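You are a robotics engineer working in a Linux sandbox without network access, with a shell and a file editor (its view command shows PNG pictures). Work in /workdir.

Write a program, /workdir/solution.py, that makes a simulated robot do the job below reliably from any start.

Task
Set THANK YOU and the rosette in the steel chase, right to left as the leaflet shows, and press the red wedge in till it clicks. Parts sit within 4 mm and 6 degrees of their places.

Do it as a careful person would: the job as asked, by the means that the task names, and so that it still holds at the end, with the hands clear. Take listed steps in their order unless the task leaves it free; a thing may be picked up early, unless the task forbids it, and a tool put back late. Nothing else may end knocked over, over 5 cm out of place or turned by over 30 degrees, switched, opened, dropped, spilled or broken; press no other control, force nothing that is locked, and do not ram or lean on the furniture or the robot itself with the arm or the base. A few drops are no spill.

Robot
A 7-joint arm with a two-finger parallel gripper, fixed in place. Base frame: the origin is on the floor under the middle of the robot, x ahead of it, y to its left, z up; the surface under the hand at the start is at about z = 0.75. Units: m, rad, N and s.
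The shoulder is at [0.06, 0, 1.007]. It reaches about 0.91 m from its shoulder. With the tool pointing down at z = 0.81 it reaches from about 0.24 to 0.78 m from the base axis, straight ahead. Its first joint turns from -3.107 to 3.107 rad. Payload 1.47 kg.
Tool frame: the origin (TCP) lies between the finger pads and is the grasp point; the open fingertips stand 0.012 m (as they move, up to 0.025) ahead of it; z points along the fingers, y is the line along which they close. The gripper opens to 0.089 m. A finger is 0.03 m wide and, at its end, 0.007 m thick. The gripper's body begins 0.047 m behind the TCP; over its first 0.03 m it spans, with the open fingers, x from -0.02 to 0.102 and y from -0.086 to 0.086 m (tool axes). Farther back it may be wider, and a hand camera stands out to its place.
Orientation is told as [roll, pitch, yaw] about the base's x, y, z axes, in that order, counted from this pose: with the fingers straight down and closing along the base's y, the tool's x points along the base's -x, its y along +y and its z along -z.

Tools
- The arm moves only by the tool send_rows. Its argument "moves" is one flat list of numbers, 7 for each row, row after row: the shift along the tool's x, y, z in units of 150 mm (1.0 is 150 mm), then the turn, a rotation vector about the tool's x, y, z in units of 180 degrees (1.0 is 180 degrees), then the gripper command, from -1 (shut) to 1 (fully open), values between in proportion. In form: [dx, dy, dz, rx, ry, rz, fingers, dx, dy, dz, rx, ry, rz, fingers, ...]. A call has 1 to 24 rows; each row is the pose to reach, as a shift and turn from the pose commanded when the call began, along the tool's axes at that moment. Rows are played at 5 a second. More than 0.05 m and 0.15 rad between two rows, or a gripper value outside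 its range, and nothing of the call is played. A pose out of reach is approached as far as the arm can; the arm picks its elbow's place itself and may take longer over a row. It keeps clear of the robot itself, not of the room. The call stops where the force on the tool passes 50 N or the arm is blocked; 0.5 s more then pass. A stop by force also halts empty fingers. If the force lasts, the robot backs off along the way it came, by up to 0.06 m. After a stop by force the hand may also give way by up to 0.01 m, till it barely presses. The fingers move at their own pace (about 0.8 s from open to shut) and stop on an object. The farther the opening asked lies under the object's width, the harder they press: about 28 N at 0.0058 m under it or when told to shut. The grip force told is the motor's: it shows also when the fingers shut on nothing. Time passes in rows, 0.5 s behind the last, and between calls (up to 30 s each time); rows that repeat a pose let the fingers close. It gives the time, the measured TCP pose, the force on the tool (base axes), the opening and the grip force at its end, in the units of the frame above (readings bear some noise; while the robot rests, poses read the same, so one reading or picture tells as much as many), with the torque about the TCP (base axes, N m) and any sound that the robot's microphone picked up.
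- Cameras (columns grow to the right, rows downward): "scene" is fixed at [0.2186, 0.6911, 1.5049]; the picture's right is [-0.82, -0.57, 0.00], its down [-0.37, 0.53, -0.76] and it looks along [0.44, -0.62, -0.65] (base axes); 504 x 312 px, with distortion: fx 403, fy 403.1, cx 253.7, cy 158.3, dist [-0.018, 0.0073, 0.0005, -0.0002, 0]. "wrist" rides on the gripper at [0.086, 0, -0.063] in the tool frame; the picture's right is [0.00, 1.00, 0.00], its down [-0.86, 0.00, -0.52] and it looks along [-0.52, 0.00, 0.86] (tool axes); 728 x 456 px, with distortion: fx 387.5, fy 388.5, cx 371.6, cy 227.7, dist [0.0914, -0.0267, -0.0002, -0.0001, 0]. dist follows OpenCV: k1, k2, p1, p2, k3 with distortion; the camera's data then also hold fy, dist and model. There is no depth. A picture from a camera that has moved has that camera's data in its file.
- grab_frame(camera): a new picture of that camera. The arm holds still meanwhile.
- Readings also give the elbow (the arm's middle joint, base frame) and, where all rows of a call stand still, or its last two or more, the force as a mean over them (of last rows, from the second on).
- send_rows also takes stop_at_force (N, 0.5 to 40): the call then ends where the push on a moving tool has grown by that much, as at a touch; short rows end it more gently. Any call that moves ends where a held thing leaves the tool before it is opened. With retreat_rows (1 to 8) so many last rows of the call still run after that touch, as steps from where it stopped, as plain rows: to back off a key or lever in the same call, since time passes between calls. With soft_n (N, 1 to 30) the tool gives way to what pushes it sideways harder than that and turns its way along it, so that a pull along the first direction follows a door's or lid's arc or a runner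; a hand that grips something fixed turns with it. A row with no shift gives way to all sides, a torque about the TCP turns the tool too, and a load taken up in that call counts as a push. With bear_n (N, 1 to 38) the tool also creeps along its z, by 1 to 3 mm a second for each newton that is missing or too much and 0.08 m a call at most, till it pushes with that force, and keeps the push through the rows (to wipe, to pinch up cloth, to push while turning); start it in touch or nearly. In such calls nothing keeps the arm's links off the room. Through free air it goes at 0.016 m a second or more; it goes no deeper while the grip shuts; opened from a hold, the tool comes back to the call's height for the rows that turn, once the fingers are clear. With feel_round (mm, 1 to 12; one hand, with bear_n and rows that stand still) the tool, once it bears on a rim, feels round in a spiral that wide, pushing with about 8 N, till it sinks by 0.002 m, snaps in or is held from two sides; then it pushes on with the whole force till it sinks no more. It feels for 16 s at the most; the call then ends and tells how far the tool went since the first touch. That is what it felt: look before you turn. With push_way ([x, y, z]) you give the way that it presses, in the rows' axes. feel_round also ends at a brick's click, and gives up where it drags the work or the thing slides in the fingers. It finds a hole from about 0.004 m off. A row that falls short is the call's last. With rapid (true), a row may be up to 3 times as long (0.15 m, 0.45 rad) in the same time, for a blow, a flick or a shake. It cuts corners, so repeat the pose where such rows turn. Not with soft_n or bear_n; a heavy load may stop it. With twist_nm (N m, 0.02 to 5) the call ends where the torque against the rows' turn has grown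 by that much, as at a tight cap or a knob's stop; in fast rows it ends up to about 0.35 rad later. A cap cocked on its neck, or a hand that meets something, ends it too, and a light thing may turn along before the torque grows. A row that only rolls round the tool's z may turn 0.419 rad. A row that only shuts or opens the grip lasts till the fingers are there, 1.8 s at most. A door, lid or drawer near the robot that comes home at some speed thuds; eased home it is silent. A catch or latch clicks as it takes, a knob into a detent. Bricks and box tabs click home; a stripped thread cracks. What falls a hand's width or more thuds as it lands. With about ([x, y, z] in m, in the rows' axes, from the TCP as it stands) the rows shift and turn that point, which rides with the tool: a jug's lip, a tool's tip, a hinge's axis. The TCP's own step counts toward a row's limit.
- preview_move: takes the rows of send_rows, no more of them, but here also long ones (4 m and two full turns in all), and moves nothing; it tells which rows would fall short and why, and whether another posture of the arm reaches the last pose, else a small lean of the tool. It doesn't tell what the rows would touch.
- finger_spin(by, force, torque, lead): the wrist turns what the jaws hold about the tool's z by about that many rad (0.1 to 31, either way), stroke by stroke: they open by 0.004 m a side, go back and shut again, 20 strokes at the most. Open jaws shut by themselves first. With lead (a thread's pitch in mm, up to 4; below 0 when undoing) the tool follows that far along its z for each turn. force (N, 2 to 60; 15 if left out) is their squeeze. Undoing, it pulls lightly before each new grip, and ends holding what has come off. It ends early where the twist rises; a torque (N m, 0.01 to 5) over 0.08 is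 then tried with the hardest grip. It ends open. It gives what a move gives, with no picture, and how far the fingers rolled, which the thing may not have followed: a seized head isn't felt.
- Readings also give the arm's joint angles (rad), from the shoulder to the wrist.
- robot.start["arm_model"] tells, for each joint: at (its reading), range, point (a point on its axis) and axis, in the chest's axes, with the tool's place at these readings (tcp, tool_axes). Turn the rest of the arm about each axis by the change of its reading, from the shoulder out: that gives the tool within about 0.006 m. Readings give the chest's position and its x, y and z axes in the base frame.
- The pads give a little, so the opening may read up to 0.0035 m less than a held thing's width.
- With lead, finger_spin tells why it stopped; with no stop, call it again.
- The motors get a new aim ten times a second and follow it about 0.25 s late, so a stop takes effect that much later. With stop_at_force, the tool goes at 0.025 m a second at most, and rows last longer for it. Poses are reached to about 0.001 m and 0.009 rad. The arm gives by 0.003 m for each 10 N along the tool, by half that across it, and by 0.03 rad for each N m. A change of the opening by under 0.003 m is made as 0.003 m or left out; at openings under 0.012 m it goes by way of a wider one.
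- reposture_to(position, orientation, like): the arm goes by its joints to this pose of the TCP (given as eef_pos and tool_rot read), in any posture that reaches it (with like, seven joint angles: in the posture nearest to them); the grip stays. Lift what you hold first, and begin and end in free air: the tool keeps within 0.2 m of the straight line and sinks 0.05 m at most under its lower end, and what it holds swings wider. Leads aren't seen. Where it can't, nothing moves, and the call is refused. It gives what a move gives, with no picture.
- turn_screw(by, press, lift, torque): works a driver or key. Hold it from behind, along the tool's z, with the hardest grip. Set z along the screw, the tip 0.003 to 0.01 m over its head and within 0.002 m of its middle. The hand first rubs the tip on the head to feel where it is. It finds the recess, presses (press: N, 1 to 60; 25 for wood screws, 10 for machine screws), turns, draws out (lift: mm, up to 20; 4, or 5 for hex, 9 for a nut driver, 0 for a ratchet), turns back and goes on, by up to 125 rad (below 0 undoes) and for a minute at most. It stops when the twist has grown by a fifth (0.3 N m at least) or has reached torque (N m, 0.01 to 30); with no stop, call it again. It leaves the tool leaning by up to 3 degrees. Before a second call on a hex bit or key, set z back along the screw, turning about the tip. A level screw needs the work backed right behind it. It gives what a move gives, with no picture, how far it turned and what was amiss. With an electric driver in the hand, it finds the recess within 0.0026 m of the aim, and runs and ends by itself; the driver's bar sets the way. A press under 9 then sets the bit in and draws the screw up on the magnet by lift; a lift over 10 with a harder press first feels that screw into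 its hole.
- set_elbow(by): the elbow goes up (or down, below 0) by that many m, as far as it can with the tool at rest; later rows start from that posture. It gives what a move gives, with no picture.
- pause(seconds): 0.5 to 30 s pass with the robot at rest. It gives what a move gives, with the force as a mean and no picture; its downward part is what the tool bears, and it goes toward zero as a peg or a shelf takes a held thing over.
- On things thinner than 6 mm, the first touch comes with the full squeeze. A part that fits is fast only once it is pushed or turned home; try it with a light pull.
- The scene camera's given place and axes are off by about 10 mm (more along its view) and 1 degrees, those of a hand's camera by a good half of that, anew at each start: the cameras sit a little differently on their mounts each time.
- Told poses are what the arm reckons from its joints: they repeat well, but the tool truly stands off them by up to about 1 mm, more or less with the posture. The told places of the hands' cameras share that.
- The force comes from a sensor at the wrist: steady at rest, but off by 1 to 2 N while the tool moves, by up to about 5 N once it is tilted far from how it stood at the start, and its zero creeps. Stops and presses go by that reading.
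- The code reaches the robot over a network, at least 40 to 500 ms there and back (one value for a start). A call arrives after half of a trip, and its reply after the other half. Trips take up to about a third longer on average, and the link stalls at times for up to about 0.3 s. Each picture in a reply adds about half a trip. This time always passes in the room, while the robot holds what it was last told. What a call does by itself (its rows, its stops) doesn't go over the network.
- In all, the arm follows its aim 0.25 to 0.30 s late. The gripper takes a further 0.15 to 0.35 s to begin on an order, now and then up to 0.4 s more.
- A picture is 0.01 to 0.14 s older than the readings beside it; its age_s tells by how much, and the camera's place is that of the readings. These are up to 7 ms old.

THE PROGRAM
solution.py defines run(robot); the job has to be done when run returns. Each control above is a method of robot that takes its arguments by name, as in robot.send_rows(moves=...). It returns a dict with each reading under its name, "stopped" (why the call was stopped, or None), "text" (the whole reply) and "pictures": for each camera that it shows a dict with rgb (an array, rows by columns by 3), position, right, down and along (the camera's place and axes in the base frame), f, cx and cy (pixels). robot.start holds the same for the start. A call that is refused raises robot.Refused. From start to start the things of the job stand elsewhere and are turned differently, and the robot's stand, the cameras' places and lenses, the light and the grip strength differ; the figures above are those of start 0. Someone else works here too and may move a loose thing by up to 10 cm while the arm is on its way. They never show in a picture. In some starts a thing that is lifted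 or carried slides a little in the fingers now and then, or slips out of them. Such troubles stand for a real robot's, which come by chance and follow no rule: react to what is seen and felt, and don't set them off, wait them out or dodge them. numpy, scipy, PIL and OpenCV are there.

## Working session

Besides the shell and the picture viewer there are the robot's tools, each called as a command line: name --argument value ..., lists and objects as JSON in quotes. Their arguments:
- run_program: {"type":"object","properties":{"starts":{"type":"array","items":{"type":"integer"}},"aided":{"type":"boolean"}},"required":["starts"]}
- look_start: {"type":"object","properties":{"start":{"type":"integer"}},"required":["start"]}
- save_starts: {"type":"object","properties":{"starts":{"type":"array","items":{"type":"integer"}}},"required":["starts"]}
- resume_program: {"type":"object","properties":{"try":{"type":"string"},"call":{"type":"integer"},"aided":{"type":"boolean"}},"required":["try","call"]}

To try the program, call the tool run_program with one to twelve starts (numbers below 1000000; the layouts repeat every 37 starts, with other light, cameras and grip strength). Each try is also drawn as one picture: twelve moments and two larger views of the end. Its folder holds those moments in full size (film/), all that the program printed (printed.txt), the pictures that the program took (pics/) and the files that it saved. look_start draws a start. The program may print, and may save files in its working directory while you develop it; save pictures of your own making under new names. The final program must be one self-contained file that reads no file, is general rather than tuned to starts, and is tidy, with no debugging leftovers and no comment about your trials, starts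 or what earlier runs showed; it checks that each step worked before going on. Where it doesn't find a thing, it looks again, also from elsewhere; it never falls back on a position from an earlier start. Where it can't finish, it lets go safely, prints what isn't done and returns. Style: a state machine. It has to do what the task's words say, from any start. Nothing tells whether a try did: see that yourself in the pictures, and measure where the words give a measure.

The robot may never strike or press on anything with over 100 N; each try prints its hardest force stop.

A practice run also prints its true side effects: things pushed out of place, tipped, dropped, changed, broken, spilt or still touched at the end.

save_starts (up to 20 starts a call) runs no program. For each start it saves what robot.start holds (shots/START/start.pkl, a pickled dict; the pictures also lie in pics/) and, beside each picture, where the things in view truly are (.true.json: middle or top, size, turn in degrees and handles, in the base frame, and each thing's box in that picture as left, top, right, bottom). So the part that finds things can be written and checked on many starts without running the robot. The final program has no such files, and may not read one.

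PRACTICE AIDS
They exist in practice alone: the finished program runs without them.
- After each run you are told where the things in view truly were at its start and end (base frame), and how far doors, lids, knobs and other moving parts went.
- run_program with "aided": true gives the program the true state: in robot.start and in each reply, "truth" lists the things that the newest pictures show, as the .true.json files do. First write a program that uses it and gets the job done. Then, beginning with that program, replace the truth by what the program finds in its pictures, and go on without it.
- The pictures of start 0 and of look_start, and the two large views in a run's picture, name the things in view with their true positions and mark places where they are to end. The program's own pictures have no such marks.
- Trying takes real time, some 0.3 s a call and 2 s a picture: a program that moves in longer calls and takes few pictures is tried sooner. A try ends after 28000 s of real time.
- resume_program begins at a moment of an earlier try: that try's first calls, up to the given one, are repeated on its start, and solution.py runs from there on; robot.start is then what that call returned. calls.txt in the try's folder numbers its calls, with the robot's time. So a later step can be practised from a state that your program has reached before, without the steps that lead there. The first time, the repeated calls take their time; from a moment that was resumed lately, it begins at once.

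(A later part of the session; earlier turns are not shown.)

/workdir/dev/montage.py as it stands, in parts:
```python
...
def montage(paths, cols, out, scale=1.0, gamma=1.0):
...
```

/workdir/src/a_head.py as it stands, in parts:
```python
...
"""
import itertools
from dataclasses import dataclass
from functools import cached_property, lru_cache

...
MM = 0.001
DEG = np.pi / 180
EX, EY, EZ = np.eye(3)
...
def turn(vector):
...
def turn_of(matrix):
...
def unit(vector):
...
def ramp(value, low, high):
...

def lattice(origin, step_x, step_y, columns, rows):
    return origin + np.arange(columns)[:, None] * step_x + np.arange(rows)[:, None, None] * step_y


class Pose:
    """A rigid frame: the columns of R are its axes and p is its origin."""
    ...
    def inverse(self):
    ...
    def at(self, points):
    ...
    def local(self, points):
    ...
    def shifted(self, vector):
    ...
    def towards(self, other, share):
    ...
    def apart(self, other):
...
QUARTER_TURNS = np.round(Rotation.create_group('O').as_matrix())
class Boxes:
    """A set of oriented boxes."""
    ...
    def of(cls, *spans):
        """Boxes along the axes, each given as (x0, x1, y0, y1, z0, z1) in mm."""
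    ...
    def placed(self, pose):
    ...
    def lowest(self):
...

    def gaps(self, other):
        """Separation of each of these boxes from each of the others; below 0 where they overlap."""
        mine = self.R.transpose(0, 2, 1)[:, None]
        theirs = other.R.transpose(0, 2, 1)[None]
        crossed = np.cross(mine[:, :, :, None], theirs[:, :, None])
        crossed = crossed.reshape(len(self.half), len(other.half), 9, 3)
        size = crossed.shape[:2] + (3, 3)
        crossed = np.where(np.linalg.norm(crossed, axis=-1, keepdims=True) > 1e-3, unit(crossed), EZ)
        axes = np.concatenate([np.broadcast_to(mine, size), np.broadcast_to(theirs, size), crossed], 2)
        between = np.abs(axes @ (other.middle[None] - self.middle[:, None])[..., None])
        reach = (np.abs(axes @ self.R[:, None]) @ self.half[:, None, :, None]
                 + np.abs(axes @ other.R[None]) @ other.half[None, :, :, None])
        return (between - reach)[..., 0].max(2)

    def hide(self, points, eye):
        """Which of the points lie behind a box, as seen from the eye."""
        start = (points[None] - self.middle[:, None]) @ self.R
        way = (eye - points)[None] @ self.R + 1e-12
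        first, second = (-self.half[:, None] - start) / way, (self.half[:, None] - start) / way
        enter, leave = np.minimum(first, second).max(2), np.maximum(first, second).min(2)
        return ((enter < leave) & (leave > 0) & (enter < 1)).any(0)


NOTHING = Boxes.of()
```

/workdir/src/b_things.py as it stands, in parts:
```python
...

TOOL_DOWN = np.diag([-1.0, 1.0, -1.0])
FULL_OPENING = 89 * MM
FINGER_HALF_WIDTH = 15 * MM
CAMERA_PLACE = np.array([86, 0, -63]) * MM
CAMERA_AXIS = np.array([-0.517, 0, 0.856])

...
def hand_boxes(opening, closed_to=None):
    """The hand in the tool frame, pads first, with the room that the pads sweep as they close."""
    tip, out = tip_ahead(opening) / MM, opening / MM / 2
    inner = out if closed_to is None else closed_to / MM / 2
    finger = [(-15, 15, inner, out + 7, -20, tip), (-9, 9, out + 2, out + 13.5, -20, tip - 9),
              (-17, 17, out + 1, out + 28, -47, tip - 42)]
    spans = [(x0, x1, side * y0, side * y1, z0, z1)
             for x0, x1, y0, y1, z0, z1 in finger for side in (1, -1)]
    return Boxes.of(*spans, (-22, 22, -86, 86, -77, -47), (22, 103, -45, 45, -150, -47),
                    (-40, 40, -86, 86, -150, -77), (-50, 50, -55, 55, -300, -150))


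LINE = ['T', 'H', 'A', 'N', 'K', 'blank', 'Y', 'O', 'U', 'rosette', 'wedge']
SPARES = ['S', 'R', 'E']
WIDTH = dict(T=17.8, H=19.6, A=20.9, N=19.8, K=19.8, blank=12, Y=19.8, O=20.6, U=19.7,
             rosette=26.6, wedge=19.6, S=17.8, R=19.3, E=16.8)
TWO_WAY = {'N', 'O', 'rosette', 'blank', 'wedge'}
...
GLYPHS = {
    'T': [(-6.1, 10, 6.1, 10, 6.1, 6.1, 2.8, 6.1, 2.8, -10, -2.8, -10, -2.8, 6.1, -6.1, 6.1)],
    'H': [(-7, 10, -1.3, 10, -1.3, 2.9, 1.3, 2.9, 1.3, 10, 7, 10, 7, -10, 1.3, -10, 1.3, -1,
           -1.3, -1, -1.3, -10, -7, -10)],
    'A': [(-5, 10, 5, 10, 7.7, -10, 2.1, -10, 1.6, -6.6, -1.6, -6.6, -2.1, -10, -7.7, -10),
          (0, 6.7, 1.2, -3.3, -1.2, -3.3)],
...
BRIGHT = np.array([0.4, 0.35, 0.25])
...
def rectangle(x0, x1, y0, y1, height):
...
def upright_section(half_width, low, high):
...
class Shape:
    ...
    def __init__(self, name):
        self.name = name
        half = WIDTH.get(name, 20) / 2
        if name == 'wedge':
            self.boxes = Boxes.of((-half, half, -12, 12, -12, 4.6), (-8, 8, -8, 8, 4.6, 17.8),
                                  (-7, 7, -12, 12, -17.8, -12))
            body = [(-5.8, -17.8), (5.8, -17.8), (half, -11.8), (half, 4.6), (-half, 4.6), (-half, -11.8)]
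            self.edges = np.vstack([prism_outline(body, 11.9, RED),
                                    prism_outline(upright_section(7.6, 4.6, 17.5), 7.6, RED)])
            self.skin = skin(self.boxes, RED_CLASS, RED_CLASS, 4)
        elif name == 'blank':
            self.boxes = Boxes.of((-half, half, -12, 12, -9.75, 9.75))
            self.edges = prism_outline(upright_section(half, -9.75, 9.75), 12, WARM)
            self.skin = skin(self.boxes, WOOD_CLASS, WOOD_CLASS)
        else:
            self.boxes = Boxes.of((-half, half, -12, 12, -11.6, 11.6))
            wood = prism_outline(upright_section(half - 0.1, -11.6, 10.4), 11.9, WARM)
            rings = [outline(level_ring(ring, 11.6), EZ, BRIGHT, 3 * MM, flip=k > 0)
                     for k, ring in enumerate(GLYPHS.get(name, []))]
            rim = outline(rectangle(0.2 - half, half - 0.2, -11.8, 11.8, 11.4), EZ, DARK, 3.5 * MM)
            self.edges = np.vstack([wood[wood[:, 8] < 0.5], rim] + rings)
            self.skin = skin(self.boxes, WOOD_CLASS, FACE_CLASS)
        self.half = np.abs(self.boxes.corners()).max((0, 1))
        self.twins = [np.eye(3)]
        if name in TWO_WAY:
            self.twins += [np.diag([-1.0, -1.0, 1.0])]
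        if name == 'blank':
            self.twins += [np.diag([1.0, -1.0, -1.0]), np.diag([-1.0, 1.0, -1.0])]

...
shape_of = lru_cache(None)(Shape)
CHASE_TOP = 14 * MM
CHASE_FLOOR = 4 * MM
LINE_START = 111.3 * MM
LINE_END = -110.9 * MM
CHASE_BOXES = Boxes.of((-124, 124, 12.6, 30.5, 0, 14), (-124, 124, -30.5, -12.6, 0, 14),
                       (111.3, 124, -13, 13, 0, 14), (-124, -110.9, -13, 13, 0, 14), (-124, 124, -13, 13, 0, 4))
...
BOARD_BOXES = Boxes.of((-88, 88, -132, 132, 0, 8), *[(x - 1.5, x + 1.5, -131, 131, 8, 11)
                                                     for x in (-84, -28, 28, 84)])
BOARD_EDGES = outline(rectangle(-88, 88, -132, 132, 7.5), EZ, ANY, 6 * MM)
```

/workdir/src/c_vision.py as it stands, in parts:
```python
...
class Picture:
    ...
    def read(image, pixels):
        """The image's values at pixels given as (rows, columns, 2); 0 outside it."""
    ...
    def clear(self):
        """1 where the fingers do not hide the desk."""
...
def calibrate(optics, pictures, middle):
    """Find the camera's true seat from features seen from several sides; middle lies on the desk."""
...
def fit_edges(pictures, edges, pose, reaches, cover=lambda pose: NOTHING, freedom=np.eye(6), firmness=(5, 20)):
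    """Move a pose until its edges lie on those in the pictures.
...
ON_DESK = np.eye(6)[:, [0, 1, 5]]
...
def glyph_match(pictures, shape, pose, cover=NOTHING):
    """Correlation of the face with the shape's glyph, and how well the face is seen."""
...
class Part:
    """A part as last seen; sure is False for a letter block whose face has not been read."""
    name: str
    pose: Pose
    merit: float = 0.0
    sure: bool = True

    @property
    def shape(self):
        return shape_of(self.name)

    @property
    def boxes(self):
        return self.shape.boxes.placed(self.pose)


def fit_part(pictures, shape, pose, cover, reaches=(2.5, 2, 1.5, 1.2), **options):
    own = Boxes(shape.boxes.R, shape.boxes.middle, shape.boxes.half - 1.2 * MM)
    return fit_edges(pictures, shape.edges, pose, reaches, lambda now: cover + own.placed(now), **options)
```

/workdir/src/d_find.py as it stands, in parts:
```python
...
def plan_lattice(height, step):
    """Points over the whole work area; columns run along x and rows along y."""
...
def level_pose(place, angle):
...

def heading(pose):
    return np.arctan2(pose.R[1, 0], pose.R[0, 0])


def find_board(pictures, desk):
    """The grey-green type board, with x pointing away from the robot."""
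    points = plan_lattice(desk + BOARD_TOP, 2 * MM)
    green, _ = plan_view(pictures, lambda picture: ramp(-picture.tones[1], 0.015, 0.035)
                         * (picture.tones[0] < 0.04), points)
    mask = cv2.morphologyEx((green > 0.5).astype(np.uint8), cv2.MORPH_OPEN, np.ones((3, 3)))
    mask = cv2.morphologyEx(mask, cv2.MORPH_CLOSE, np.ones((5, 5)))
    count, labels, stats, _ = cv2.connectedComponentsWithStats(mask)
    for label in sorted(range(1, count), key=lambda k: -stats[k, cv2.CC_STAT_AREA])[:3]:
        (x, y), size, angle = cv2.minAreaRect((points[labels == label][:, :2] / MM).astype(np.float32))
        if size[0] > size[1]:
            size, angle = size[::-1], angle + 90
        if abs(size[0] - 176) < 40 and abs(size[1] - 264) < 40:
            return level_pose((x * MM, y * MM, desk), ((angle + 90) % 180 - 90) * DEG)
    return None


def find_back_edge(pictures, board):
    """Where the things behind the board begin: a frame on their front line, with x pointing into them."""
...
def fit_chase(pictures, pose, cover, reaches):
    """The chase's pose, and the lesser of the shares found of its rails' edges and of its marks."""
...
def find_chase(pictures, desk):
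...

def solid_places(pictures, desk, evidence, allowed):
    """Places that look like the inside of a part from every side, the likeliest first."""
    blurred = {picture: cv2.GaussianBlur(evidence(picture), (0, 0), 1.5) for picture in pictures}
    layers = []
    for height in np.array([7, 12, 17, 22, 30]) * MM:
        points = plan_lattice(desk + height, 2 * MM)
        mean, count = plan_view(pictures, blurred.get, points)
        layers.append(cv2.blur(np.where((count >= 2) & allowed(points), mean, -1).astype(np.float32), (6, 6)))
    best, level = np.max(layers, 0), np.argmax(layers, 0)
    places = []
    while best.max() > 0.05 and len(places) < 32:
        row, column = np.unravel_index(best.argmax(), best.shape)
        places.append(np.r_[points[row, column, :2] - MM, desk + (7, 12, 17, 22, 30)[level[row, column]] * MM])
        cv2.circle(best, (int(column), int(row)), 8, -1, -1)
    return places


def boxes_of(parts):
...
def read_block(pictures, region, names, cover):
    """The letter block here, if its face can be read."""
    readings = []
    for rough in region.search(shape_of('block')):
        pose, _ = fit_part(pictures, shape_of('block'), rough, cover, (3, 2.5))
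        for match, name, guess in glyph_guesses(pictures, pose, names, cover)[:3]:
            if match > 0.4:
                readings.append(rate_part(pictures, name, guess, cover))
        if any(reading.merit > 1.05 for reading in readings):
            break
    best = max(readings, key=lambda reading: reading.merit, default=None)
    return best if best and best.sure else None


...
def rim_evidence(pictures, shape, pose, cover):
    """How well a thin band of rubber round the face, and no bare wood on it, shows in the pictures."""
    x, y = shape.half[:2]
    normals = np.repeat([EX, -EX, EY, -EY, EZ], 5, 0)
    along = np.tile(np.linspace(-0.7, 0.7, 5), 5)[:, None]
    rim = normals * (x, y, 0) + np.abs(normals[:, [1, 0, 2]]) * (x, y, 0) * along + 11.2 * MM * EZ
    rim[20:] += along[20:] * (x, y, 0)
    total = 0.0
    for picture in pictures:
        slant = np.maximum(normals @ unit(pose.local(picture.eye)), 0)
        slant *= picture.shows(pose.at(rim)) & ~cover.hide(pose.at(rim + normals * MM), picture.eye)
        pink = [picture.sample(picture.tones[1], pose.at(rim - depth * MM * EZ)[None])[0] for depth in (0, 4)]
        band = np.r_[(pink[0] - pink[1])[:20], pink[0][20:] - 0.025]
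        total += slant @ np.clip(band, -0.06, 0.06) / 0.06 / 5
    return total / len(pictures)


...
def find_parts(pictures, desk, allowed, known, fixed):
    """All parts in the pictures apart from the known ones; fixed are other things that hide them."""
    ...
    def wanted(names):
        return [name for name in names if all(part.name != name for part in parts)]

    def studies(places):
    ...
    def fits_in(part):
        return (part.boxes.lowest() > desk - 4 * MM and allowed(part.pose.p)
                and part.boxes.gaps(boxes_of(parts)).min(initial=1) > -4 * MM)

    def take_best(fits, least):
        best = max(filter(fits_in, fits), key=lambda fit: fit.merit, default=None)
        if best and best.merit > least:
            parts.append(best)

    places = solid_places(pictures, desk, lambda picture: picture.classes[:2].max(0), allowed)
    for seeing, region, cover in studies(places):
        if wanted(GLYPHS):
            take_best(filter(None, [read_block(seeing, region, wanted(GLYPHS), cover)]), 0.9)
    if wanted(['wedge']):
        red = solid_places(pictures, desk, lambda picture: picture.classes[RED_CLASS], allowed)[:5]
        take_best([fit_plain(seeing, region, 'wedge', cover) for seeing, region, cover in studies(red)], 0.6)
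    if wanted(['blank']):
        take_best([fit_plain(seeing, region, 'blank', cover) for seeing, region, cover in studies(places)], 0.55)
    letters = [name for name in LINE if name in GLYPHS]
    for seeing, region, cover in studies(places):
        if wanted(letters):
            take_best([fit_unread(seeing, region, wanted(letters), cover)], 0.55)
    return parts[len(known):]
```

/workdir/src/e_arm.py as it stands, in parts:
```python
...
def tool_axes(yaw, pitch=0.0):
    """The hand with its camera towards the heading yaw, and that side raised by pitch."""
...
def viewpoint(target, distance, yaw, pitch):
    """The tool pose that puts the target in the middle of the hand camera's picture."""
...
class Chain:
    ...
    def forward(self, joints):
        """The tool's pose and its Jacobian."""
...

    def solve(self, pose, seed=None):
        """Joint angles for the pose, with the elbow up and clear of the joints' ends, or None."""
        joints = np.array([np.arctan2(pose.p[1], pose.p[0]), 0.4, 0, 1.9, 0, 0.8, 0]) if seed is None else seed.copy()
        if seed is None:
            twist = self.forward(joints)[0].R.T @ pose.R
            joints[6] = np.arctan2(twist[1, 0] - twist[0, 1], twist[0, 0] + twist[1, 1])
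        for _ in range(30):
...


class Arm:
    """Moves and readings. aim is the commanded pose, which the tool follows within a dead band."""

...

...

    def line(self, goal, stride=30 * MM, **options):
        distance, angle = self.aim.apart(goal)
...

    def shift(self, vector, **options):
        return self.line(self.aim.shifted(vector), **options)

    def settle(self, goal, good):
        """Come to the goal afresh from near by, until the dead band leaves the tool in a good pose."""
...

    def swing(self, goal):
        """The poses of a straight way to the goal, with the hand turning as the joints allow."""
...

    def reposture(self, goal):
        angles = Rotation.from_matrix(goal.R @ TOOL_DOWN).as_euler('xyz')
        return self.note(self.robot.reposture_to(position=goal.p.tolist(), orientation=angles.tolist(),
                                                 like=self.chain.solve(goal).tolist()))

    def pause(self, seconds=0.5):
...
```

run_program --starts '[3]' --aided true

```text
start 3: the program ran to its end; ended at 204 s after 102 calls; force stops 0; side effects: none; picture: runs/015_start3/film.png
truly, at the start (base frame, m): steel chase middle [0.458, 0.225, 0.757], turned 92.0 degrees; letter t block middle [0.593, 0.091, 0.77], turned -158.0 degrees; letter h block middle [0.698, 0.151, 0.77], turned -87.0 degrees; letter a block middle [0.699, 0.243, 0.77], turned -153.0 degrees; letter n block middle [0.703, 0.047, 0.77], turned -87.0 degrees; letter k block middle [0.701, 0.099, 0.77], turned -87.0 degrees; blank space block middle [0.654, 0.112, 0.768], turned 56.0 degrees; letter y block middle [0.581, 0.249, 0.77], turned -87.0 degrees; letter o block middle [0.637, 0.252, 0.77], turned -87.0 degrees; letter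 u block middle [0.647, 0.044, 0.77], turned -87.0 degrees; rosette block middle [0.583, 0.197, 0.77], turned -87.0 degrees; locking wedge middle [0.591, 0.041, 0.776], turned -87.0 degrees; invoice middle [0.605, -0.075, 0.75], its own corners [[0.496, -0.007, 0.75], [0.504, -0.154, 0.75], [0.714, -0.144, 0.75], [0.706, 0.004, 0.75]], 100% lying open; rocker blotter middle [0.53, -0.265, 0.778], turned -84.0 degrees; phrase stamp middle [0.63, -0.235, 0.794], turned -95.0 degrees; letter s block middle [0.642, 0.148, 0.77], turned -87.0 degrees
truly, at the end (base frame, m): steel chase middle [0.458, 0.225, 0.757], turned 92.0 degrees; letter t block middle [0.593, 0.091, 0.77], turned -158.0 degrees; letter h block middle [0.698, 0.151, 0.77], turned -87.0 degrees; letter a block middle [0.7, 0.243, 0.77], turned -153.0 degrees; letter n block middle [0.703, 0.047, 0.77], turned -86.0 degrees; letter k block middle [0.701, 0.099, 0.77], turned -88.0 degrees; blank space block middle [0.655, 0.112, 0.768], turned 55.0 degrees; letter y block middle [0.581, 0.249, 0.77], turned -87.0 degrees; letter o block middle [0.637, 0.251, 0.77], turned -87.0 degrees; letter u block middle [0.647, 0.044, 0.77], turned -87.0 degrees; rosette block middle [0.584, 0.196, 0.77], turned -86.0 degrees; locking wedge middle [0.591, 0.041, 0.776], turned -88.0 degrees; letter s block middle [0.642, 0.148, 0.77], turned -87.0 degrees; letter r block middle [0.639, 0.2, 0.77], turned -87.0 degrees; type board middle [0.642, 0.148, 0.755], turned -87.0 degrees; letter e block middle [0.695, 0.203, 0.77], turned -87.0 degrees
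truly, parts that move: red ink pad lid turns from 0 (shut) to 125 (open) degrees: -0 at the start, -0 to -0 on the way, -0 at the end
calib True [-0.0043 -0.0061  0.0058  0.0035  0.001   0.0008]
['T 18.0 18.0', 'H 20.1 20.1', 'A 21.3 20.7', 'N 20.1 20.1', 'K 20.1 20.1', 'blank 12.0 12.0', 'Y 20.1 20.1', 'O 20.7 20.7', 'U 20.1 20.1', 'rosette 27.3 27.3', 'wedge 20.1 20.1', 'S 18.0 18.0']
```

```bash
cd /workdir/dev; python3 - <<'E'
import cv2
im=cv2.imread('../runs/013_start3/film.png'); cv2.imwrite('/tmp/m.png',im[600:])
E
```

```text
(no output)
```

View /tmp/m.png

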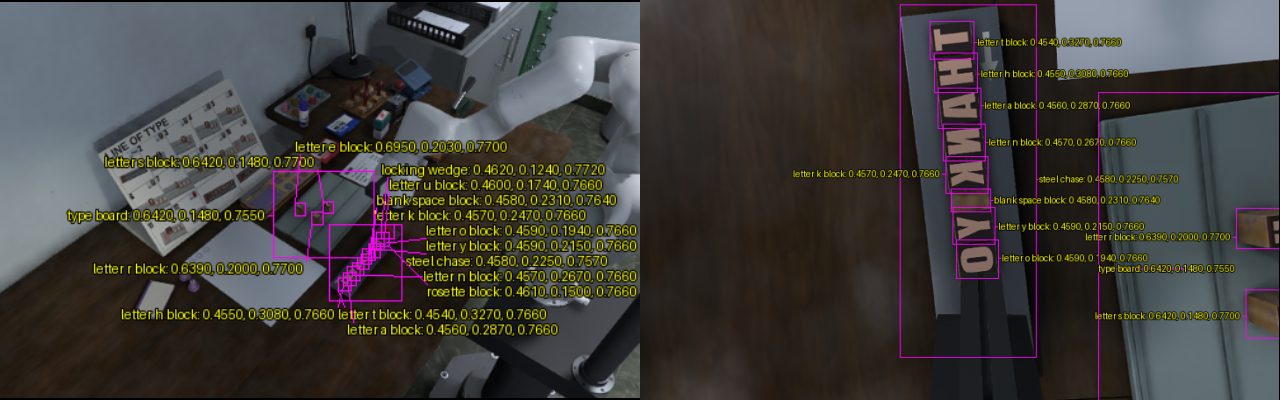

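```bash
cd /workdir/dev; python3 - <<'E'
import json,glob,numpy as np
oth={}; rows=[]
for s in range(37):
    T={}
    for f in glob.glob(f'/workdir/shots/{s}/pics/*.true.json'):
        d=json.load(open(f))
        for t in (d if isinstance(d,list) else d.get('things',d)): T[t['name']]=t
    b=T.get('type board') or T.get('letter s block')
    if not b: print(s,'noboard'); continue
    B=np.array(b['centre']); a=np.radians(b['yaw']+90); R=np.array([[np.cos(a),-np.sin(a)],[np.sin(a),np.cos(a)]])
    for n,t in T.items():
        l=((np.array(t['centre'])-B)[:2]@R*1e3).round()
        if 'block' in n or 'wedge' in n: rows.append((s,n.split()[-2],*l,t['tilt'],t['yaw'],t['centre'][2]))
        else: oth.setdefault(n,[]).append((*l,t['centre'][2]*1e3-750,*(np.array(t.get('size',[0,0,0]))*1e3),t.get('yaw',0)-b['yaw']))
for n,v in oth.items():
    v=np.array(v); print(n,len(v),v.min(0).round(),v.max(0).round())
A=np.array([r[2:4] for r in rows]); print(A.min(0),A.max(0))
print([r for r in rows if r[2]>85]); print([r for r in rows if abs(r[3])>185 or r[2]<-125]); print([r for r in rows if r[4]>110])
E
```

```text
0 noboard
4 noboard
12 noboard
15 noboard
17 noboard
18 noboard
21 noboard
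25 noboard
26 noboard
28 noboard
30 noboard
31 noboard
32 noboard
33 noboard
35 noboard
steel chase 22 [-217.  -54.    7.  248.   61.   14.  -29.] [-161.  101.    7.  248.   61.   14.  212.]
type board 17 [  0.   0.   5. 264. 176.  11.   0.] [  0.   0.   5. 264. 176.  11.   0.]
invoice 9 [ -49. -239.    0.    0.    0.    0.   87.] [ -32. -221.    0.    0.    0.    0.   90.]
rocker blotter 5 [-133. -417.   28.  116.   58.   56.    3.] [-107. -407.   28.  116.   58.   56.    6.]
phrase stamp 5 [ -32. -387.   44.   49.   28.   82.   -8.] [  -7. -382.   44.   49.   28.   82.   -5.]
stamped sheet 2 [ 24. 257.   0.   0.   0.   0.  90.] [ 35. 265.   0.   0.   0.   0.  91.]
[-118. -161.] [105. 163.]
[(11, 'a', np.float64(101.0), np.float64(97.0), 26, 1.0, 0.765), (19, 'n', np.float64(90.0), np.float64(-147.0), 0, -19.0, 0.762), (24, 'n', np.float64(105.0), np.float64(-99.0), 74, 1.0, 0.763), (34, 'n', np.float64(89.0), np.float64(-150.0), 0, 167.0, 0.762)]
[]
[]
```

```bash
cd /workdir/dev; python3 - <<'E'
import pickle,cv2,numpy as np
from montage import montage
ims=[]
for s,k in ((24,1),(24,4),(11,2),(11,5)):
    L=pickle.load(open(f'../runs/006_start{s}/log.pkl','rb')); ims.append(L[k]['pictures']['wrist']['rgb'][:,:,::-1].copy())
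montage(ims,2,'/tmp/m.png',1.0,0.7)
E
```

```text
(no output)
```

View /tmp/m.png

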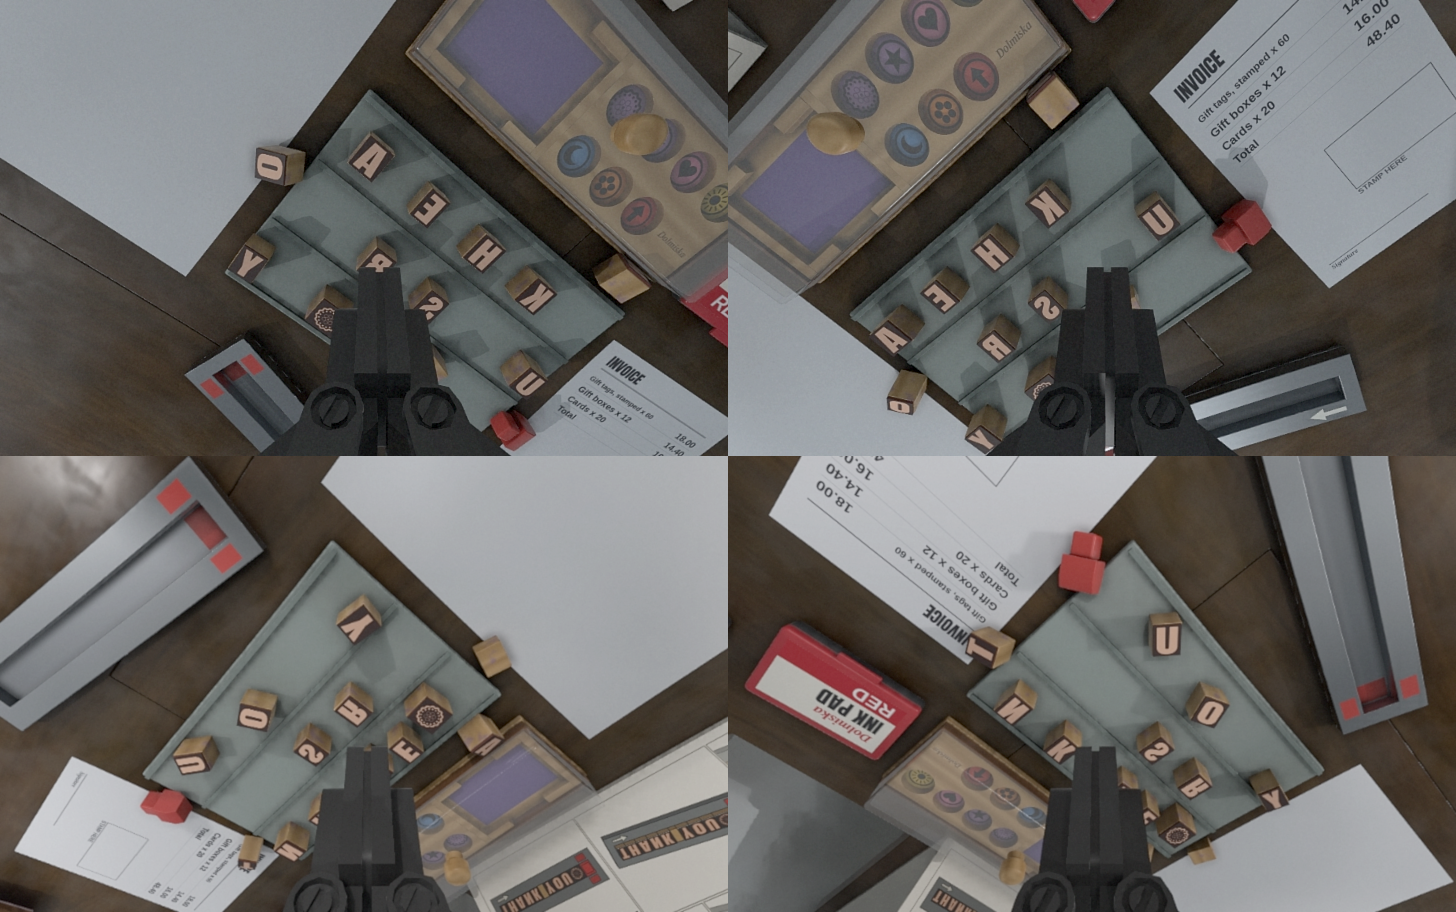

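```bash
cd /workdir; python3 - <<'E'
import re
s=open('src/a_head.py').read()
s=s.replace("import itertools\n","import itertools\nfrom collections import Counter\n").replace("from dataclasses import dataclass","from dataclasses import dataclass, replace")
s=s.replace('''def lattice(''','''def wrapped(angle):
    return (angle + np.pi) % (2 * np.pi) - np.pi


def bearing(vector):
    return np.arctan2(vector[1], vector[0])


def lattice(''')
old=s[s.index("    def gaps(self, other):"):s.index("    def hide(self")]
new='''    def gaps(self, other, shifts=None):
        """Separation of each of these boxes from each of the others; below 0 where they overlap.

        With shifts, a last axis holds the separations for each shift of these boxes.
        """
        mine = self.R.transpose(0, 2, 1)[:, None]
        theirs = other.R.transpose(0, 2, 1)[None]
        crossed = np.cross(mine[:, :, :, None], theirs[:, :, None])
        crossed = crossed.reshape(len(self.half), len(other.half), 9, 3)
        size = crossed.shape[:2] + (3, 3)
        crossed = np.where(np.linalg.norm(crossed, axis=-1, keepdims=True) > 1e-3, unit(crossed), EZ)
        axes = np.concatenate([np.broadcast_to(mine, size), np.broadcast_to(theirs, size), crossed], 2)
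        between = axes @ (other.middle[None] - self.middle[:, None])[..., None]
        reach = (np.abs(axes @ self.R[:, None]) @ self.half[:, None, :, None]
                 + np.abs(axes @ other.R[None]) @ other.half[None, :, :, None])
        if shifts is None:
            return (np.abs(between) - reach).max(2)[..., 0]
        return (np.abs(between - axes @ shifts.T) - reach).max(2)

    def gap(self, other):
        return self.gaps(other).min(initial=1)

'''
s=s.replace(old,new)
open('src/a_head.py','w').write(s)

s=open('src/b_things.py').read()
s=s.replace("TOOL_DOWN = np.diag","DESK = 0.75\nTOOL_DOWN = np.diag")
s=s.replace("FINGER_HALF_WIDTH = 15 * MM\n","FINGER_HALF_WIDTH = 15 * MM\nTIP_AHEAD = 25 * MM\n")
s=s.replace("""(-22, 22, -86, 86, -77, -47), (22, 103, -45, 45, -150, -47),
                    (-40, 40, -86, 86, -150, -77), (-50, 50, -55, 55, -300, -150))""","""(-24, 106, -90, 90, -80, -43), (-42, 106, -90, 90, -150, -77),
                    (-52, 52, -60, 60, -300, -150))""")
s=s.replace("""WIDTH = dict(T=17.8, H=19.6, A=20.9, N=19.8, K=19.8, blank=12, Y=19.8, O=20.6, U=19.7,
             rosette=26.6, wedge=19.6, S=17.8, R=19.3, E=16.8)""","""WIDTH = dict(T=18, H=20, A=21, N=20, K=20, blank=12, Y=20, O=21, U=20, rosette=27, wedge=20, S=18, R=19.5, E=17)""")
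s=s.replace("(half, -11.8), (half, 4.6), (-half, 4.6), (-half, -11.8)]","(9.8, -11.8), (9.8, 4.6), (-9.8, 4.6), (-9.8, -11.8)]")
s=s.replace("upright_section(half - 0.1,","upright_section(half - 0.2,").replace("rectangle(0.2 - half, half - 0.2,","rectangle(0.3 - half, half - 0.3,")
s=s.replace("""        self.half = np.abs(""","""        self.plain_edges = self.edges[(self.edges[:, 12:] != BRIGHT).any(1)]
        self.half = np.abs(""")
s+='''
# Room to keep free for the stamp case, its knob and the leaflet behind the board, and the tools beside it.
BEHIND_BOXES = Boxes.of((0, 300, -400, 400, 0, 44), (28, 300, -400, 400, 0, 64), (96, 300, -250, 600, 0, 110),
                        (120, 300, -250, 600, 0, 300))
BESIDE_BOXES = Boxes.of((-185, 120, -700, -335, 0, 95))
DESK_BOX = Boxes.of((-2000, 2000, -2000, 2000, -200, 0))
'''
open('src/b_things.py','w').write(s)

s=open('src/c_vision.py').read()
s=s.replace('''    @property
    def boxes(self):
        return self.shape.boxes.placed(self.pose)
''','''    @property
    def boxes(self):
        return self.shape.boxes.placed(self.pose)

    @property
    def upright(self):
        return max((self.pose.R @ twin)[2, 2] for twin in self.shape.twins) > np.cos(8 * DEG)
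''')
s=s.replace('''def fit_part(pictures, shape, pose, cover, reaches=(2.5, 2, 1.5, 1.2), **options):
    own = Boxes(shape.boxes.R, shape.boxes.middle, shape.boxes.half - 1.2 * MM)
    return fit_edges(pictures, shape.edges, pose, reaches, lambda now: cover + own.placed(now), **options)''','''def fit_part(pictures, shape, pose, cover, reaches=(2.5, 2, 1.5, 1.2), plain=False, **options):
    own = Boxes(shape.boxes.R, shape.boxes.middle, shape.boxes.half - 1.2 * MM)
    return fit_edges(pictures, shape.plain_edges if plain else shape.edges, pose, reaches,
                     lambda now: cover + own.placed(now), **options)''')
open('src/c_vision.py','w').write(s)

s=open('src/d_find.py').read()
s=s.replace("plan_lattice(desk + ","plan_lattice(DESK + ").replace("(pictures, desk)","(pictures)").replace("(pictures, desk, ","(pictures, ").replace("y * MM, desk)","y * MM, DESK)").replace("desk + (7,","DESK + (7,").replace("> desk - 4","> DESK - 4")
s=s.replace('''def heading(pose):
    return np.arctan2(pose.R[1, 0], pose.R[0, 0])''','''def heading(pose):
    return bearing(pose.R[:, 0])''')
s=s.replace("part.boxes.gaps(boxes_of(parts)).min(initial=1)","part.boxes.gap(boxes_of(parts))")
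s=s.replace('''    for seeing, region, cover in studies(places):
        if wanted(GLYPHS):
            take_best(filter(None, [read_block(seeing, region, wanted(GLYPHS), cover)]), 0.9)
''','''    readings = []
    for seeing, region, cover in studies(places):
        if wanted(GLYPHS):
            readings += filter(None, [read_block(seeing, region, wanted(GLYPHS), cover)])
            take_best(readings, 1.15)
    for _ in readings:
        take_best(readings, 0.95)
''')
s=s.replace("return [name for name in names if all(part.name != name for part in parts)]","return [name for name in names if all(part.name != name or not part.sure for part in parts)]")
s=s.replace("return (part.boxes.lowest() > DESK - 4 * MM and allowed(part.pose.p)","return (wanted([part.name]) and part.boxes.lowest() > DESK - 4 * MM and allowed(part.pose.p)")
s=s.replace("        if wanted(letters):\n","        if len(wanted(letters)) > sum(not part.sure for part in parts):\n")
s+='''

def fit_again(pictures, part, cover, **options):
    """The part where these pictures show it near its last pose, or None."""
    pose, support = fit_part(pictures, part.shape, part.pose, cover, (4, 3, 2, 1.5, 1.2), not part.sure, **options)
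    if part.sure and part.name in GLYPHS:
        match, seen = glyph_match(pictures, part.shape, pose, cover)
        upturned, _ = glyph_match(pictures, part.shape, pose * level_pose((0, 0, 0), np.pi), cover)
        if seen > 0.6 and (match < 0.65 or (upturned > match and part.name not in TWO_WAY)):
            return None
    return replace(part, pose=pose, merit=support) if support > 0.5 else None


def fit_held(picture, part):
    """The part in the fingers, where it can slide and pivot but not turn out of line with them."""
    axes = picture.tool.R
    freedom = np.zeros((6, 4))
    freedom[:3, :3], freedom[3:, 3] = np.eye(3), axes[:, 1]
    best = None
    for pivot, slide, drop in itertools.product((0, -12, 12, -25, 25), (0, -4, 4), (0, 5)):
        guess = Pose(turn(axes[:, 1] * pivot * DEG) @ part.pose.R, part.pose.p + axes @ (slide, 0, drop) * MM)
        fit = fit_again([picture], replace(part, pose=guess), NOTHING, freedom=freedom)
        if fit and (best is None or fit.merit > best.merit + 0.03):
            best = fit
        if best and best.merit > 0.85:
            break
    return best
'''
open('src/d_find.py','w').write(s)

s=open('src/e_arm.py').read()
s=s.replace("np.array([np.arctan2(pose.p[1], pose.p[0]), 0.4","np.array([bearing(pose.p), 0.4")
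i=s.index("    def solve("); j=s.index("class Arm:")
s=s[:i]+'''    def solve(self, pose):
        """Joint angles for the pose, with the elbow up and clear of the joints' ends, or None."""
        joints = np.array([bearing(pose.p), 0.4, 0, 1.9, 0, 0.8, 0])
        twist = self.forward(joints)[0].R.T @ pose.R
        joints[6] = np.arctan2(twist[1, 0] - twist[0, 1], twist[0, 0] + twist[1, 1])
        for _ in range(25):
            now, jacobian = self.forward(joints)
            error = np.r_[pose.p - now.p, turn_of(pose.R @ now.R.T), -joints[2]]
            if np.abs(error).max() < 5e-4:
                joints[6] = wrapped(joints[6])
                inside = (joints > self.limits[0] + 0.1) & (joints < self.limits[1] - 0.1)
                return joints if inside.all() and joints[3] > 0.65 and joints[5] > 0.15 else None
            jacobian = np.vstack([jacobian, np.eye(7)[2]])
            step = np.linalg.solve(jacobian.T @ jacobian + 1e-5 * np.eye(7), jacobian.T @ error)
            joints += step * min(1, 0.5 / np.abs(step).max())
        return None


'''+s[j:]
i=s.index("    def line("); j=s.index("    def shift(")
s=s[:i]+'''    def follow(self, poses, stride=40 * MM, **options):
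        """Go straight from pose to pose."""
        rows = []
        for start, end in zip([self.aim] + poses, poses):
            distance, angle = start.apart(end)
            count = int(max(distance / stride, angle / 0.14)) + 1
            rows += [start.towards(end, step / count) for step in range(1, count + 1)]
        return self.play(rows, **options)

    def line(self, goal, stride=20 * MM, **options):
        return self.follow([goal], stride, **options)

'''+s[j:]
i=s.index("    def swing("); j=s.index("    def reposture(")
s=s[:i]+'''    def swing(self, start, goal, joints):
        """Poses along a straight way, with the hand turning as it does on the way to these joint angles."""
        count = int(max(np.linalg.norm(goal.p - start.p) / (38 * MM), np.abs(joints - self.joints).max() / 0.11)) + 1
        shares = np.arange(count + 1) / count
        turns = [self.chain.forward(self.joints + (joints - self.joints) * share)[0].R for share in shares]
        first, last = turn_of(start.R @ turns[0].T), turn_of(goal.R @ turns[-1].T)
        return [Pose(turn(first + (last - first) * share) @ axes, start.p + (goal.p - start.p) * share)
                for share, axes in zip(shares, turns)]

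'''+s[j:]
s=s.replace('''    def reposture(self, goal):''','''    def reposture(self, goal, joints):''').replace("like=self.chain.solve(goal).tolist()))","like=joints.tolist()))")
open('src/e_arm.py','w').write(s)
E
cat > src/f_plan.py <<'E'


# ---------------------------------------------------------------- the bench

CARRY_HEIGHT = 55 * MM
LEAD_IN = 6 * MM
RELEASE_HEIGHT = 1.5 * MM
RELEASE_PLAY = 4 * MM


def place_of(name):
    """A part's pose in the chase's frame, once it is set."""
    half = shape_of(name).half
    before = sum(WIDTH[other] + 0.2 for other in LINE[:LINE.index(name)]) * MM
    x = (LINE_START - before + LINE_END) / 2 if name == 'wedge' else LINE_START - before - half[0]
    return Pose(p=(x, 0, CHASE_FLOOR + half[2]))


class Bench:
    """Where everything was last seen."""

    def __init__(self):
        self.board = self.back = self.chase = None
        self.parts = []

    def cover(self, but=None):
        """What may hide a part."""
        chase = CHASE_BOXES[:4].placed(self.chase) if self.chase else NOTHING
        return chase + boxes_of(part for part in self.parts if part is not but)

    def surroundings(self):
        return BESIDE_BOXES.placed(self.board) + BEHIND_BOXES.placed(self.back) if self.board else NOTHING

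    def obstacles(self, but=None):
        return (self.cover(but) + self.surroundings() + BOARD_BOXES.placed(self.board)
                + DESK_BOX.placed(Pose(p=DESK * EZ)))

    def in_front(self, points):
        """Which points lie on the open part of the desk."""
        return (self.back.local(points)[..., 0] < 0) & (self.board.local(points)[..., 1] > -310 * MM)

    def aloft(self, pose, boxes):
        """The pose, raised until the boxes that ride with it pass over everything."""
        pose = pose.shifted(EZ * max(0, DESK + CARRY_HEIGHT - boxes.placed(pose).lowest()))
        lifts = np.arange(30)[:, None] * 8 * MM * EZ
        free = boxes.placed(pose).gaps(self.surroundings(), lifts).min((0, 1), initial=1) > 3 * MM
        return pose.shifted(lifts[free.argmax()])

    def named(self, name):
        return next((part for part in self.parts if part.name == name and part.sure), None)

    def is_set(self, part):
        if not part or not part.sure or part.name not in LINE:
            return False
        place = self.chase * place_of(part.name)
        angle = min(place.apart(part.pose * Pose(twin))[1] for twin in part.shape.twins)
        above = 8 * MM if part.name == 'wedge' else 3 * MM
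        return (np.abs(place.local(part.pose.p)) < (2.8 * MM, 2.5 * MM, above)).all() and angle < 7 * DEG

    def next_name(self):
        return next((name for name in LINE if not self.is_set(self.named(name))), None)

    def move_chase(self, pose):
        """Take a new pose of the chase, and with it of the parts that are set."""
        for part in filter(self.is_set, self.parts):
            part.pose = pose * self.chase.inverse() * part.pose
        self.chase = pose

    def in_the_way(self, part):
        """Loose parts that take up room needed to set this one."""
        x, y = part.shape.half[:2] / MM
        lead = 0 if part.name == 'wedge' else LEAD_IN / MM + 2
        slot = Boxes.of((-x - lead, x - 2, -y, y, -20, 60)).placed(self.chase * place_of(part.name))
        earlier = LINE[:LINE.index(part.name) + 1]
        return [other for other in self.parts
                if not (other.sure and other.name in earlier) and other.boxes.gap(slot) < 0]

    def free_spots(self, part):
        """Places on the bare desk with room all round, those nearest to the part first."""
        spots = lattice(np.array([0.33, -0.35, DESK]), 25 * MM * EX, 25 * MM * EY, 9, 38).reshape(-1, 3)
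        spots = spots[self.in_front(spots) & (self.board.local(spots)[:, 0] < -180 * MM)]
        room = Boxes.of((-12, 12, -12, 12, 1, 30)).gaps(self.obstacles(part), spots)[0, :-1].min(0)
        cost = np.linalg.norm(spots - part.pose.p, axis=1) + 2 * np.abs(np.hypot(*spots[:, :2].T) - 0.47)
        order = np.argsort(cost - 3 * np.minimum(room, 70 * MM))
        return spots[order[room[order] > 35 * MM]]


# ---------------------------------------------------------------- planning a move

DEPTHS = np.arange(-9, 10.1, 1.0) * MM
OFFSETS = np.arange(-12, 12.1, 1.5) * MM
SIDES = np.vstack([np.eye(3), -np.eye(3)])


@dataclass
class Move:
    """How to take a part: grasp is the tool's pose in the part's frame, and goal the part's next pose."""
    part: Part
    grasp: Pose
    width: float
    opening: float
    cost: float
    goal: Pose = None
    sets: bool = False


def pitch_of(axes, up):
    """By how much a hand with these axes has its camera's side raised."""
    return np.arctan2(up @ axes[:, 0], -up @ axes[:, 2])


def approaches(part):
    """The hand's axes, in the part's frame, for each way to come at it from above."""
    up = part.pose.R[2]
    for y, step in itertools.product(SIDES, range(48)):
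        z = turn(y * step * 7.5 * DEG) @ np.roll(y, 1)
        axes = np.column_stack([np.cross(y, z), y, z])
        if abs(up @ y) < 0.62 and -32 * DEG < pitch_of(axes, up) < 40 * DEG and not (part.name == 'wedge' and y[2]):
            yield axes


def holds(shape, axes):
    """For each width at which the pads can meet the shape: the TCP's places and how poor each hold is."""
    x, y, z = axes.T
    points = lattice(-18.25 * MM * (x + z), x * MM, z * MM, 37, 37).reshape(-1, 3)
    inside = (np.abs(points[:, None] - shape.boxes.middle) < shape.boxes.half).all(2)
    widths = (inside * 2 * (shape.boxes.half @ np.abs(y))).max(1)
    places = DEPTHS[:, None, None] * z + OFFSETS[:, None] * x - TIP_AHEAD * z

    def under_pads(weights, margin):
        return ((points @ z < DEPTHS[:, None] + margin) * weights
                @ (np.abs(points @ x - OFFSETS[:, None]) < FINGER_HALF_WIDTH + margin).T)

    for width in np.unique(widths[widths > 0]):
        area = under_pads(1.0 * (widths == width), 0)
        fair = (area > 70) & (under_pads(1.0 * (widths > width), 2 * MM) == 0)
        if fair.any():
            yield width, places[fair], (600 / (area + 60) + np.abs(OFFSETS) / (15 * MM))[fair]


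def room_for(hand, axes, places, obstacles):
    """The hand's least distance from the obstacles, for each place of its TCP."""
    turned = hand.placed(Pose(axes))
    near = turned.gaps(obstacles, places.mean(0)[None])[..., 0] < 30 * MM
    return turned[near.any(1)].gaps(obstacles[near.any(0)], places).min((0, 1), initial=1)


class Planner:
    def __init__(self, bench, chain):
        self.bench, self.chain = bench, chain

    def moves(self, part, up, around_goal, pitches, least):
        """Grasps that are free where the part is and where it is to go; up and around_goal are in its frame."""
        around = self.bench.obstacles(self.original(part)).placed(part.pose.inverse())
        for axes in approaches(part):
            pitch, tilt = pitch_of(axes, up), np.arccos(min(1, -part.pose.R[2] @ axes[:, 2]))
            if abs(up @ axes[:, 1]) > 0.1 or not pitches[0] * DEG < pitch < pitches[1] * DEG:
                continue
            for width, places, costs in holds(part.shape, axes):
                then = room_for(hand_boxes(width + 2 * RELEASE_PLAY, width - 3 * MM), axes, places, around_goal)
                for play in (4.5 * MM, 2 * MM):
                    now = room_for(hand_boxes(width + 2 * play, width), axes, places, around)
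                    total = (costs + 3 * ramp(-now, -4 * MM, 0) + 2 * ramp(-then, -2.5 * MM, 0) + (play < 3 * MM)
                             + (tilt / (22 * DEG)) ** 2 + abs(pitch) / (10 * DEG))
                    total[(now < least) | (then < MM)] = np.inf
                    best = total.argmin()
                    if np.isfinite(total[best]):
                        yield Move(part, Pose(axes, places[best]), width, width + 2 * play, total[best])

    def original(self, part):
        return getattr(part, 'stands_for', part)

    def reaches(self, move, pose):
        """Whether the arm gets to the part at this pose, and can lift it from there."""
        tool = pose * move.grasp
        load = hand_boxes(move.opening) + move.part.shape.boxes.placed(move.grasp.inverse())
        return all(self.chain.solve(each) is not None for each in (self.bench.aloft(tool, load), tool))

    def to_set(self, part, least):
        """A move from where the part is straight into its place."""
        if not part.sure or part.name not in LINE:
            return None
        moves = []
        for twin in part.shape.twins:
            goal = self.bench.chase * place_of(part.name) * Pose(twin)
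            earlier = boxes_of(filter(None, map(self.bench.named, LINE[:LINE.index(part.name)])))
            around = (CHASE_BOXES.placed(self.bench.chase) + earlier).placed(goal.shifted(RELEASE_HEIGHT * EZ).inverse())
            moves += [replace(move, goal=goal, sets=True) for move in self.moves(part, twin[2], around, (-16, 16), least)
                      if abs(move.grasp.R[1, 1]) > 0.9]
        return next((move for move in sorted(moves, key=lambda move: move.cost)
                     if self.reaches(move, part.pose) and self.reaches(move, move.goal)), None)

    def to_park(self, part, ups, least, promising=lambda parked: True):
        """A move that puts the part down on free desk, with one of the given sides up."""
        moves = []
        for up in ups:
            height = np.abs(up) @ part.shape.half
            desk = DESK_BOX.placed(Pose(next(axes for axes in QUARTER_TURNS if axes[:, 2] @ up > 0.9), -up * height))
            moves += [(move, up, height) for move in self.moves(part, up, desk, (-16, 69), least)]
        spots, obstacles, hopeless = self.bench.free_spots(part), self.bench.obstacles(self.original(part)), set()
        for move, up, height in sorted(moves, key=lambda entry: entry[0].cost):
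            pitch = pitch_of(move.grasp.R, up)
            kind = (round(pitch / DEG), tuple(up), tuple(move.grasp.R[:, 1].round()))
            if kind in hopeless or not self.reaches(move, part.pose):
                continue
            hopeless.add(kind)
            hand, refused = hand_boxes(move.width + 2 * RELEASE_PLAY), 0
            for spot, aside in itertools.product(spots, np.array([75, -75, 100, -100, 45, -45]) * DEG):
                goal = Pose(tool_axes(bearing(spot) + aside, pitch) @ move.grasp.R.T, spot + height * EZ)
                if hand.placed(goal * move.grasp).gap(obstacles[:-1]) > 10 * MM and self.reaches(move, goal):
                    parked = replace(part, pose=goal)
                    parked.stands_for = self.original(part)
                    if promising(parked):
                        return replace(move, goal=goal)
                    refused += 1
                    if refused > 8:
                        break
        return None

    def to_stand(self, part, least):
        return self.to_park(part, {tuple(twin[2]): twin[2] for twin in part.shape.twins}.values(), least)

    def to_lay(self, part, least):
        """A move to a side on which the part can be stood up by the next."""
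        return self.to_park(part, SIDES[[0, 1, 3, 4]], least, lambda parked: self.to_stand(parked, 2 * MM))

    def to_clear(self, part, least):
        return self.to_park(part, SIDES, least)

    def next_move(self, part, settable):
        """The best move that brings the part nearer to its place, or frees it."""
        ways = [self.to_set] * settable + [self.to_stand, self.to_lay, self.to_clear]
        for least, way in itertools.product((1.5 * MM, 0), ways):
            move = way(part, least)
            if move:
                return move
        neighbours = [other for other in self.bench.parts if other is not part and not self.bench.is_set(other)
                      and other.boxes.gap(part.boxes) < 25 * MM and not (other.sure and other.name in SPARES)]
        for other in sorted(neighbours, key=lambda other: other.boxes.gap(part.boxes)):
            move = self.next_move_aside(other)
            if move:
                return move
        return self.to_clear(part, -2 * MM)

    def next_move_aside(self, part):
        return self.to_stand(part, MM) or self.to_clear(part, 0)
E
cat > src/g_job.py <<'E'


# ---------------------------------------------------------------- the job

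class Snag(Exception):
    """A motion did not end where it should."""


class Job:
    """A state machine: each state is a method that gives the next one."""

    def __init__(self, robot):
        self.arm, self.bench = Arm(robot), Bench()
        self.planner = Planner(self.bench, self.arm.chain)
        self.refusal = robot.Refused
        self.part = self.move = self.held = None
        self.count = Counter()
        self.calibrated = self.locked = False
        self.studied = set()

    def run(self):
        state = self.survey
        while state:
            try:
                state = state()
            except (Snag, self.refusal):
                state = self.recover if self.allows('recover', 12) else self.finish

    def allows(self, what, limit):
        self.count[what] += 1
        return self.count[what] <= limit

    # Motions

    def load(self):
        """The hand and what it holds, in the tool frame."""
        boxes = hand_boxes(self.arm.opening) + hand_boxes(self.arm.asked)
        return boxes + self.move.part.shape.boxes.placed(self.held) if self.held else boxes

    def rise(self):
        goal = self.bench.aloft(self.arm.aim, self.load())
        if goal.p[2] > self.arm.aim.p[2] + MM and not self.arm.line(goal, 12 * MM):
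            raise Snag

    def travel(self, goal):
        """Go over everything to the goal, or to the free height above it."""
        self.rise()
        arm, load = self.arm, self.load()
        goal = self.bench.aloft(goal, load)
        joints = arm.chain.solve(goal)
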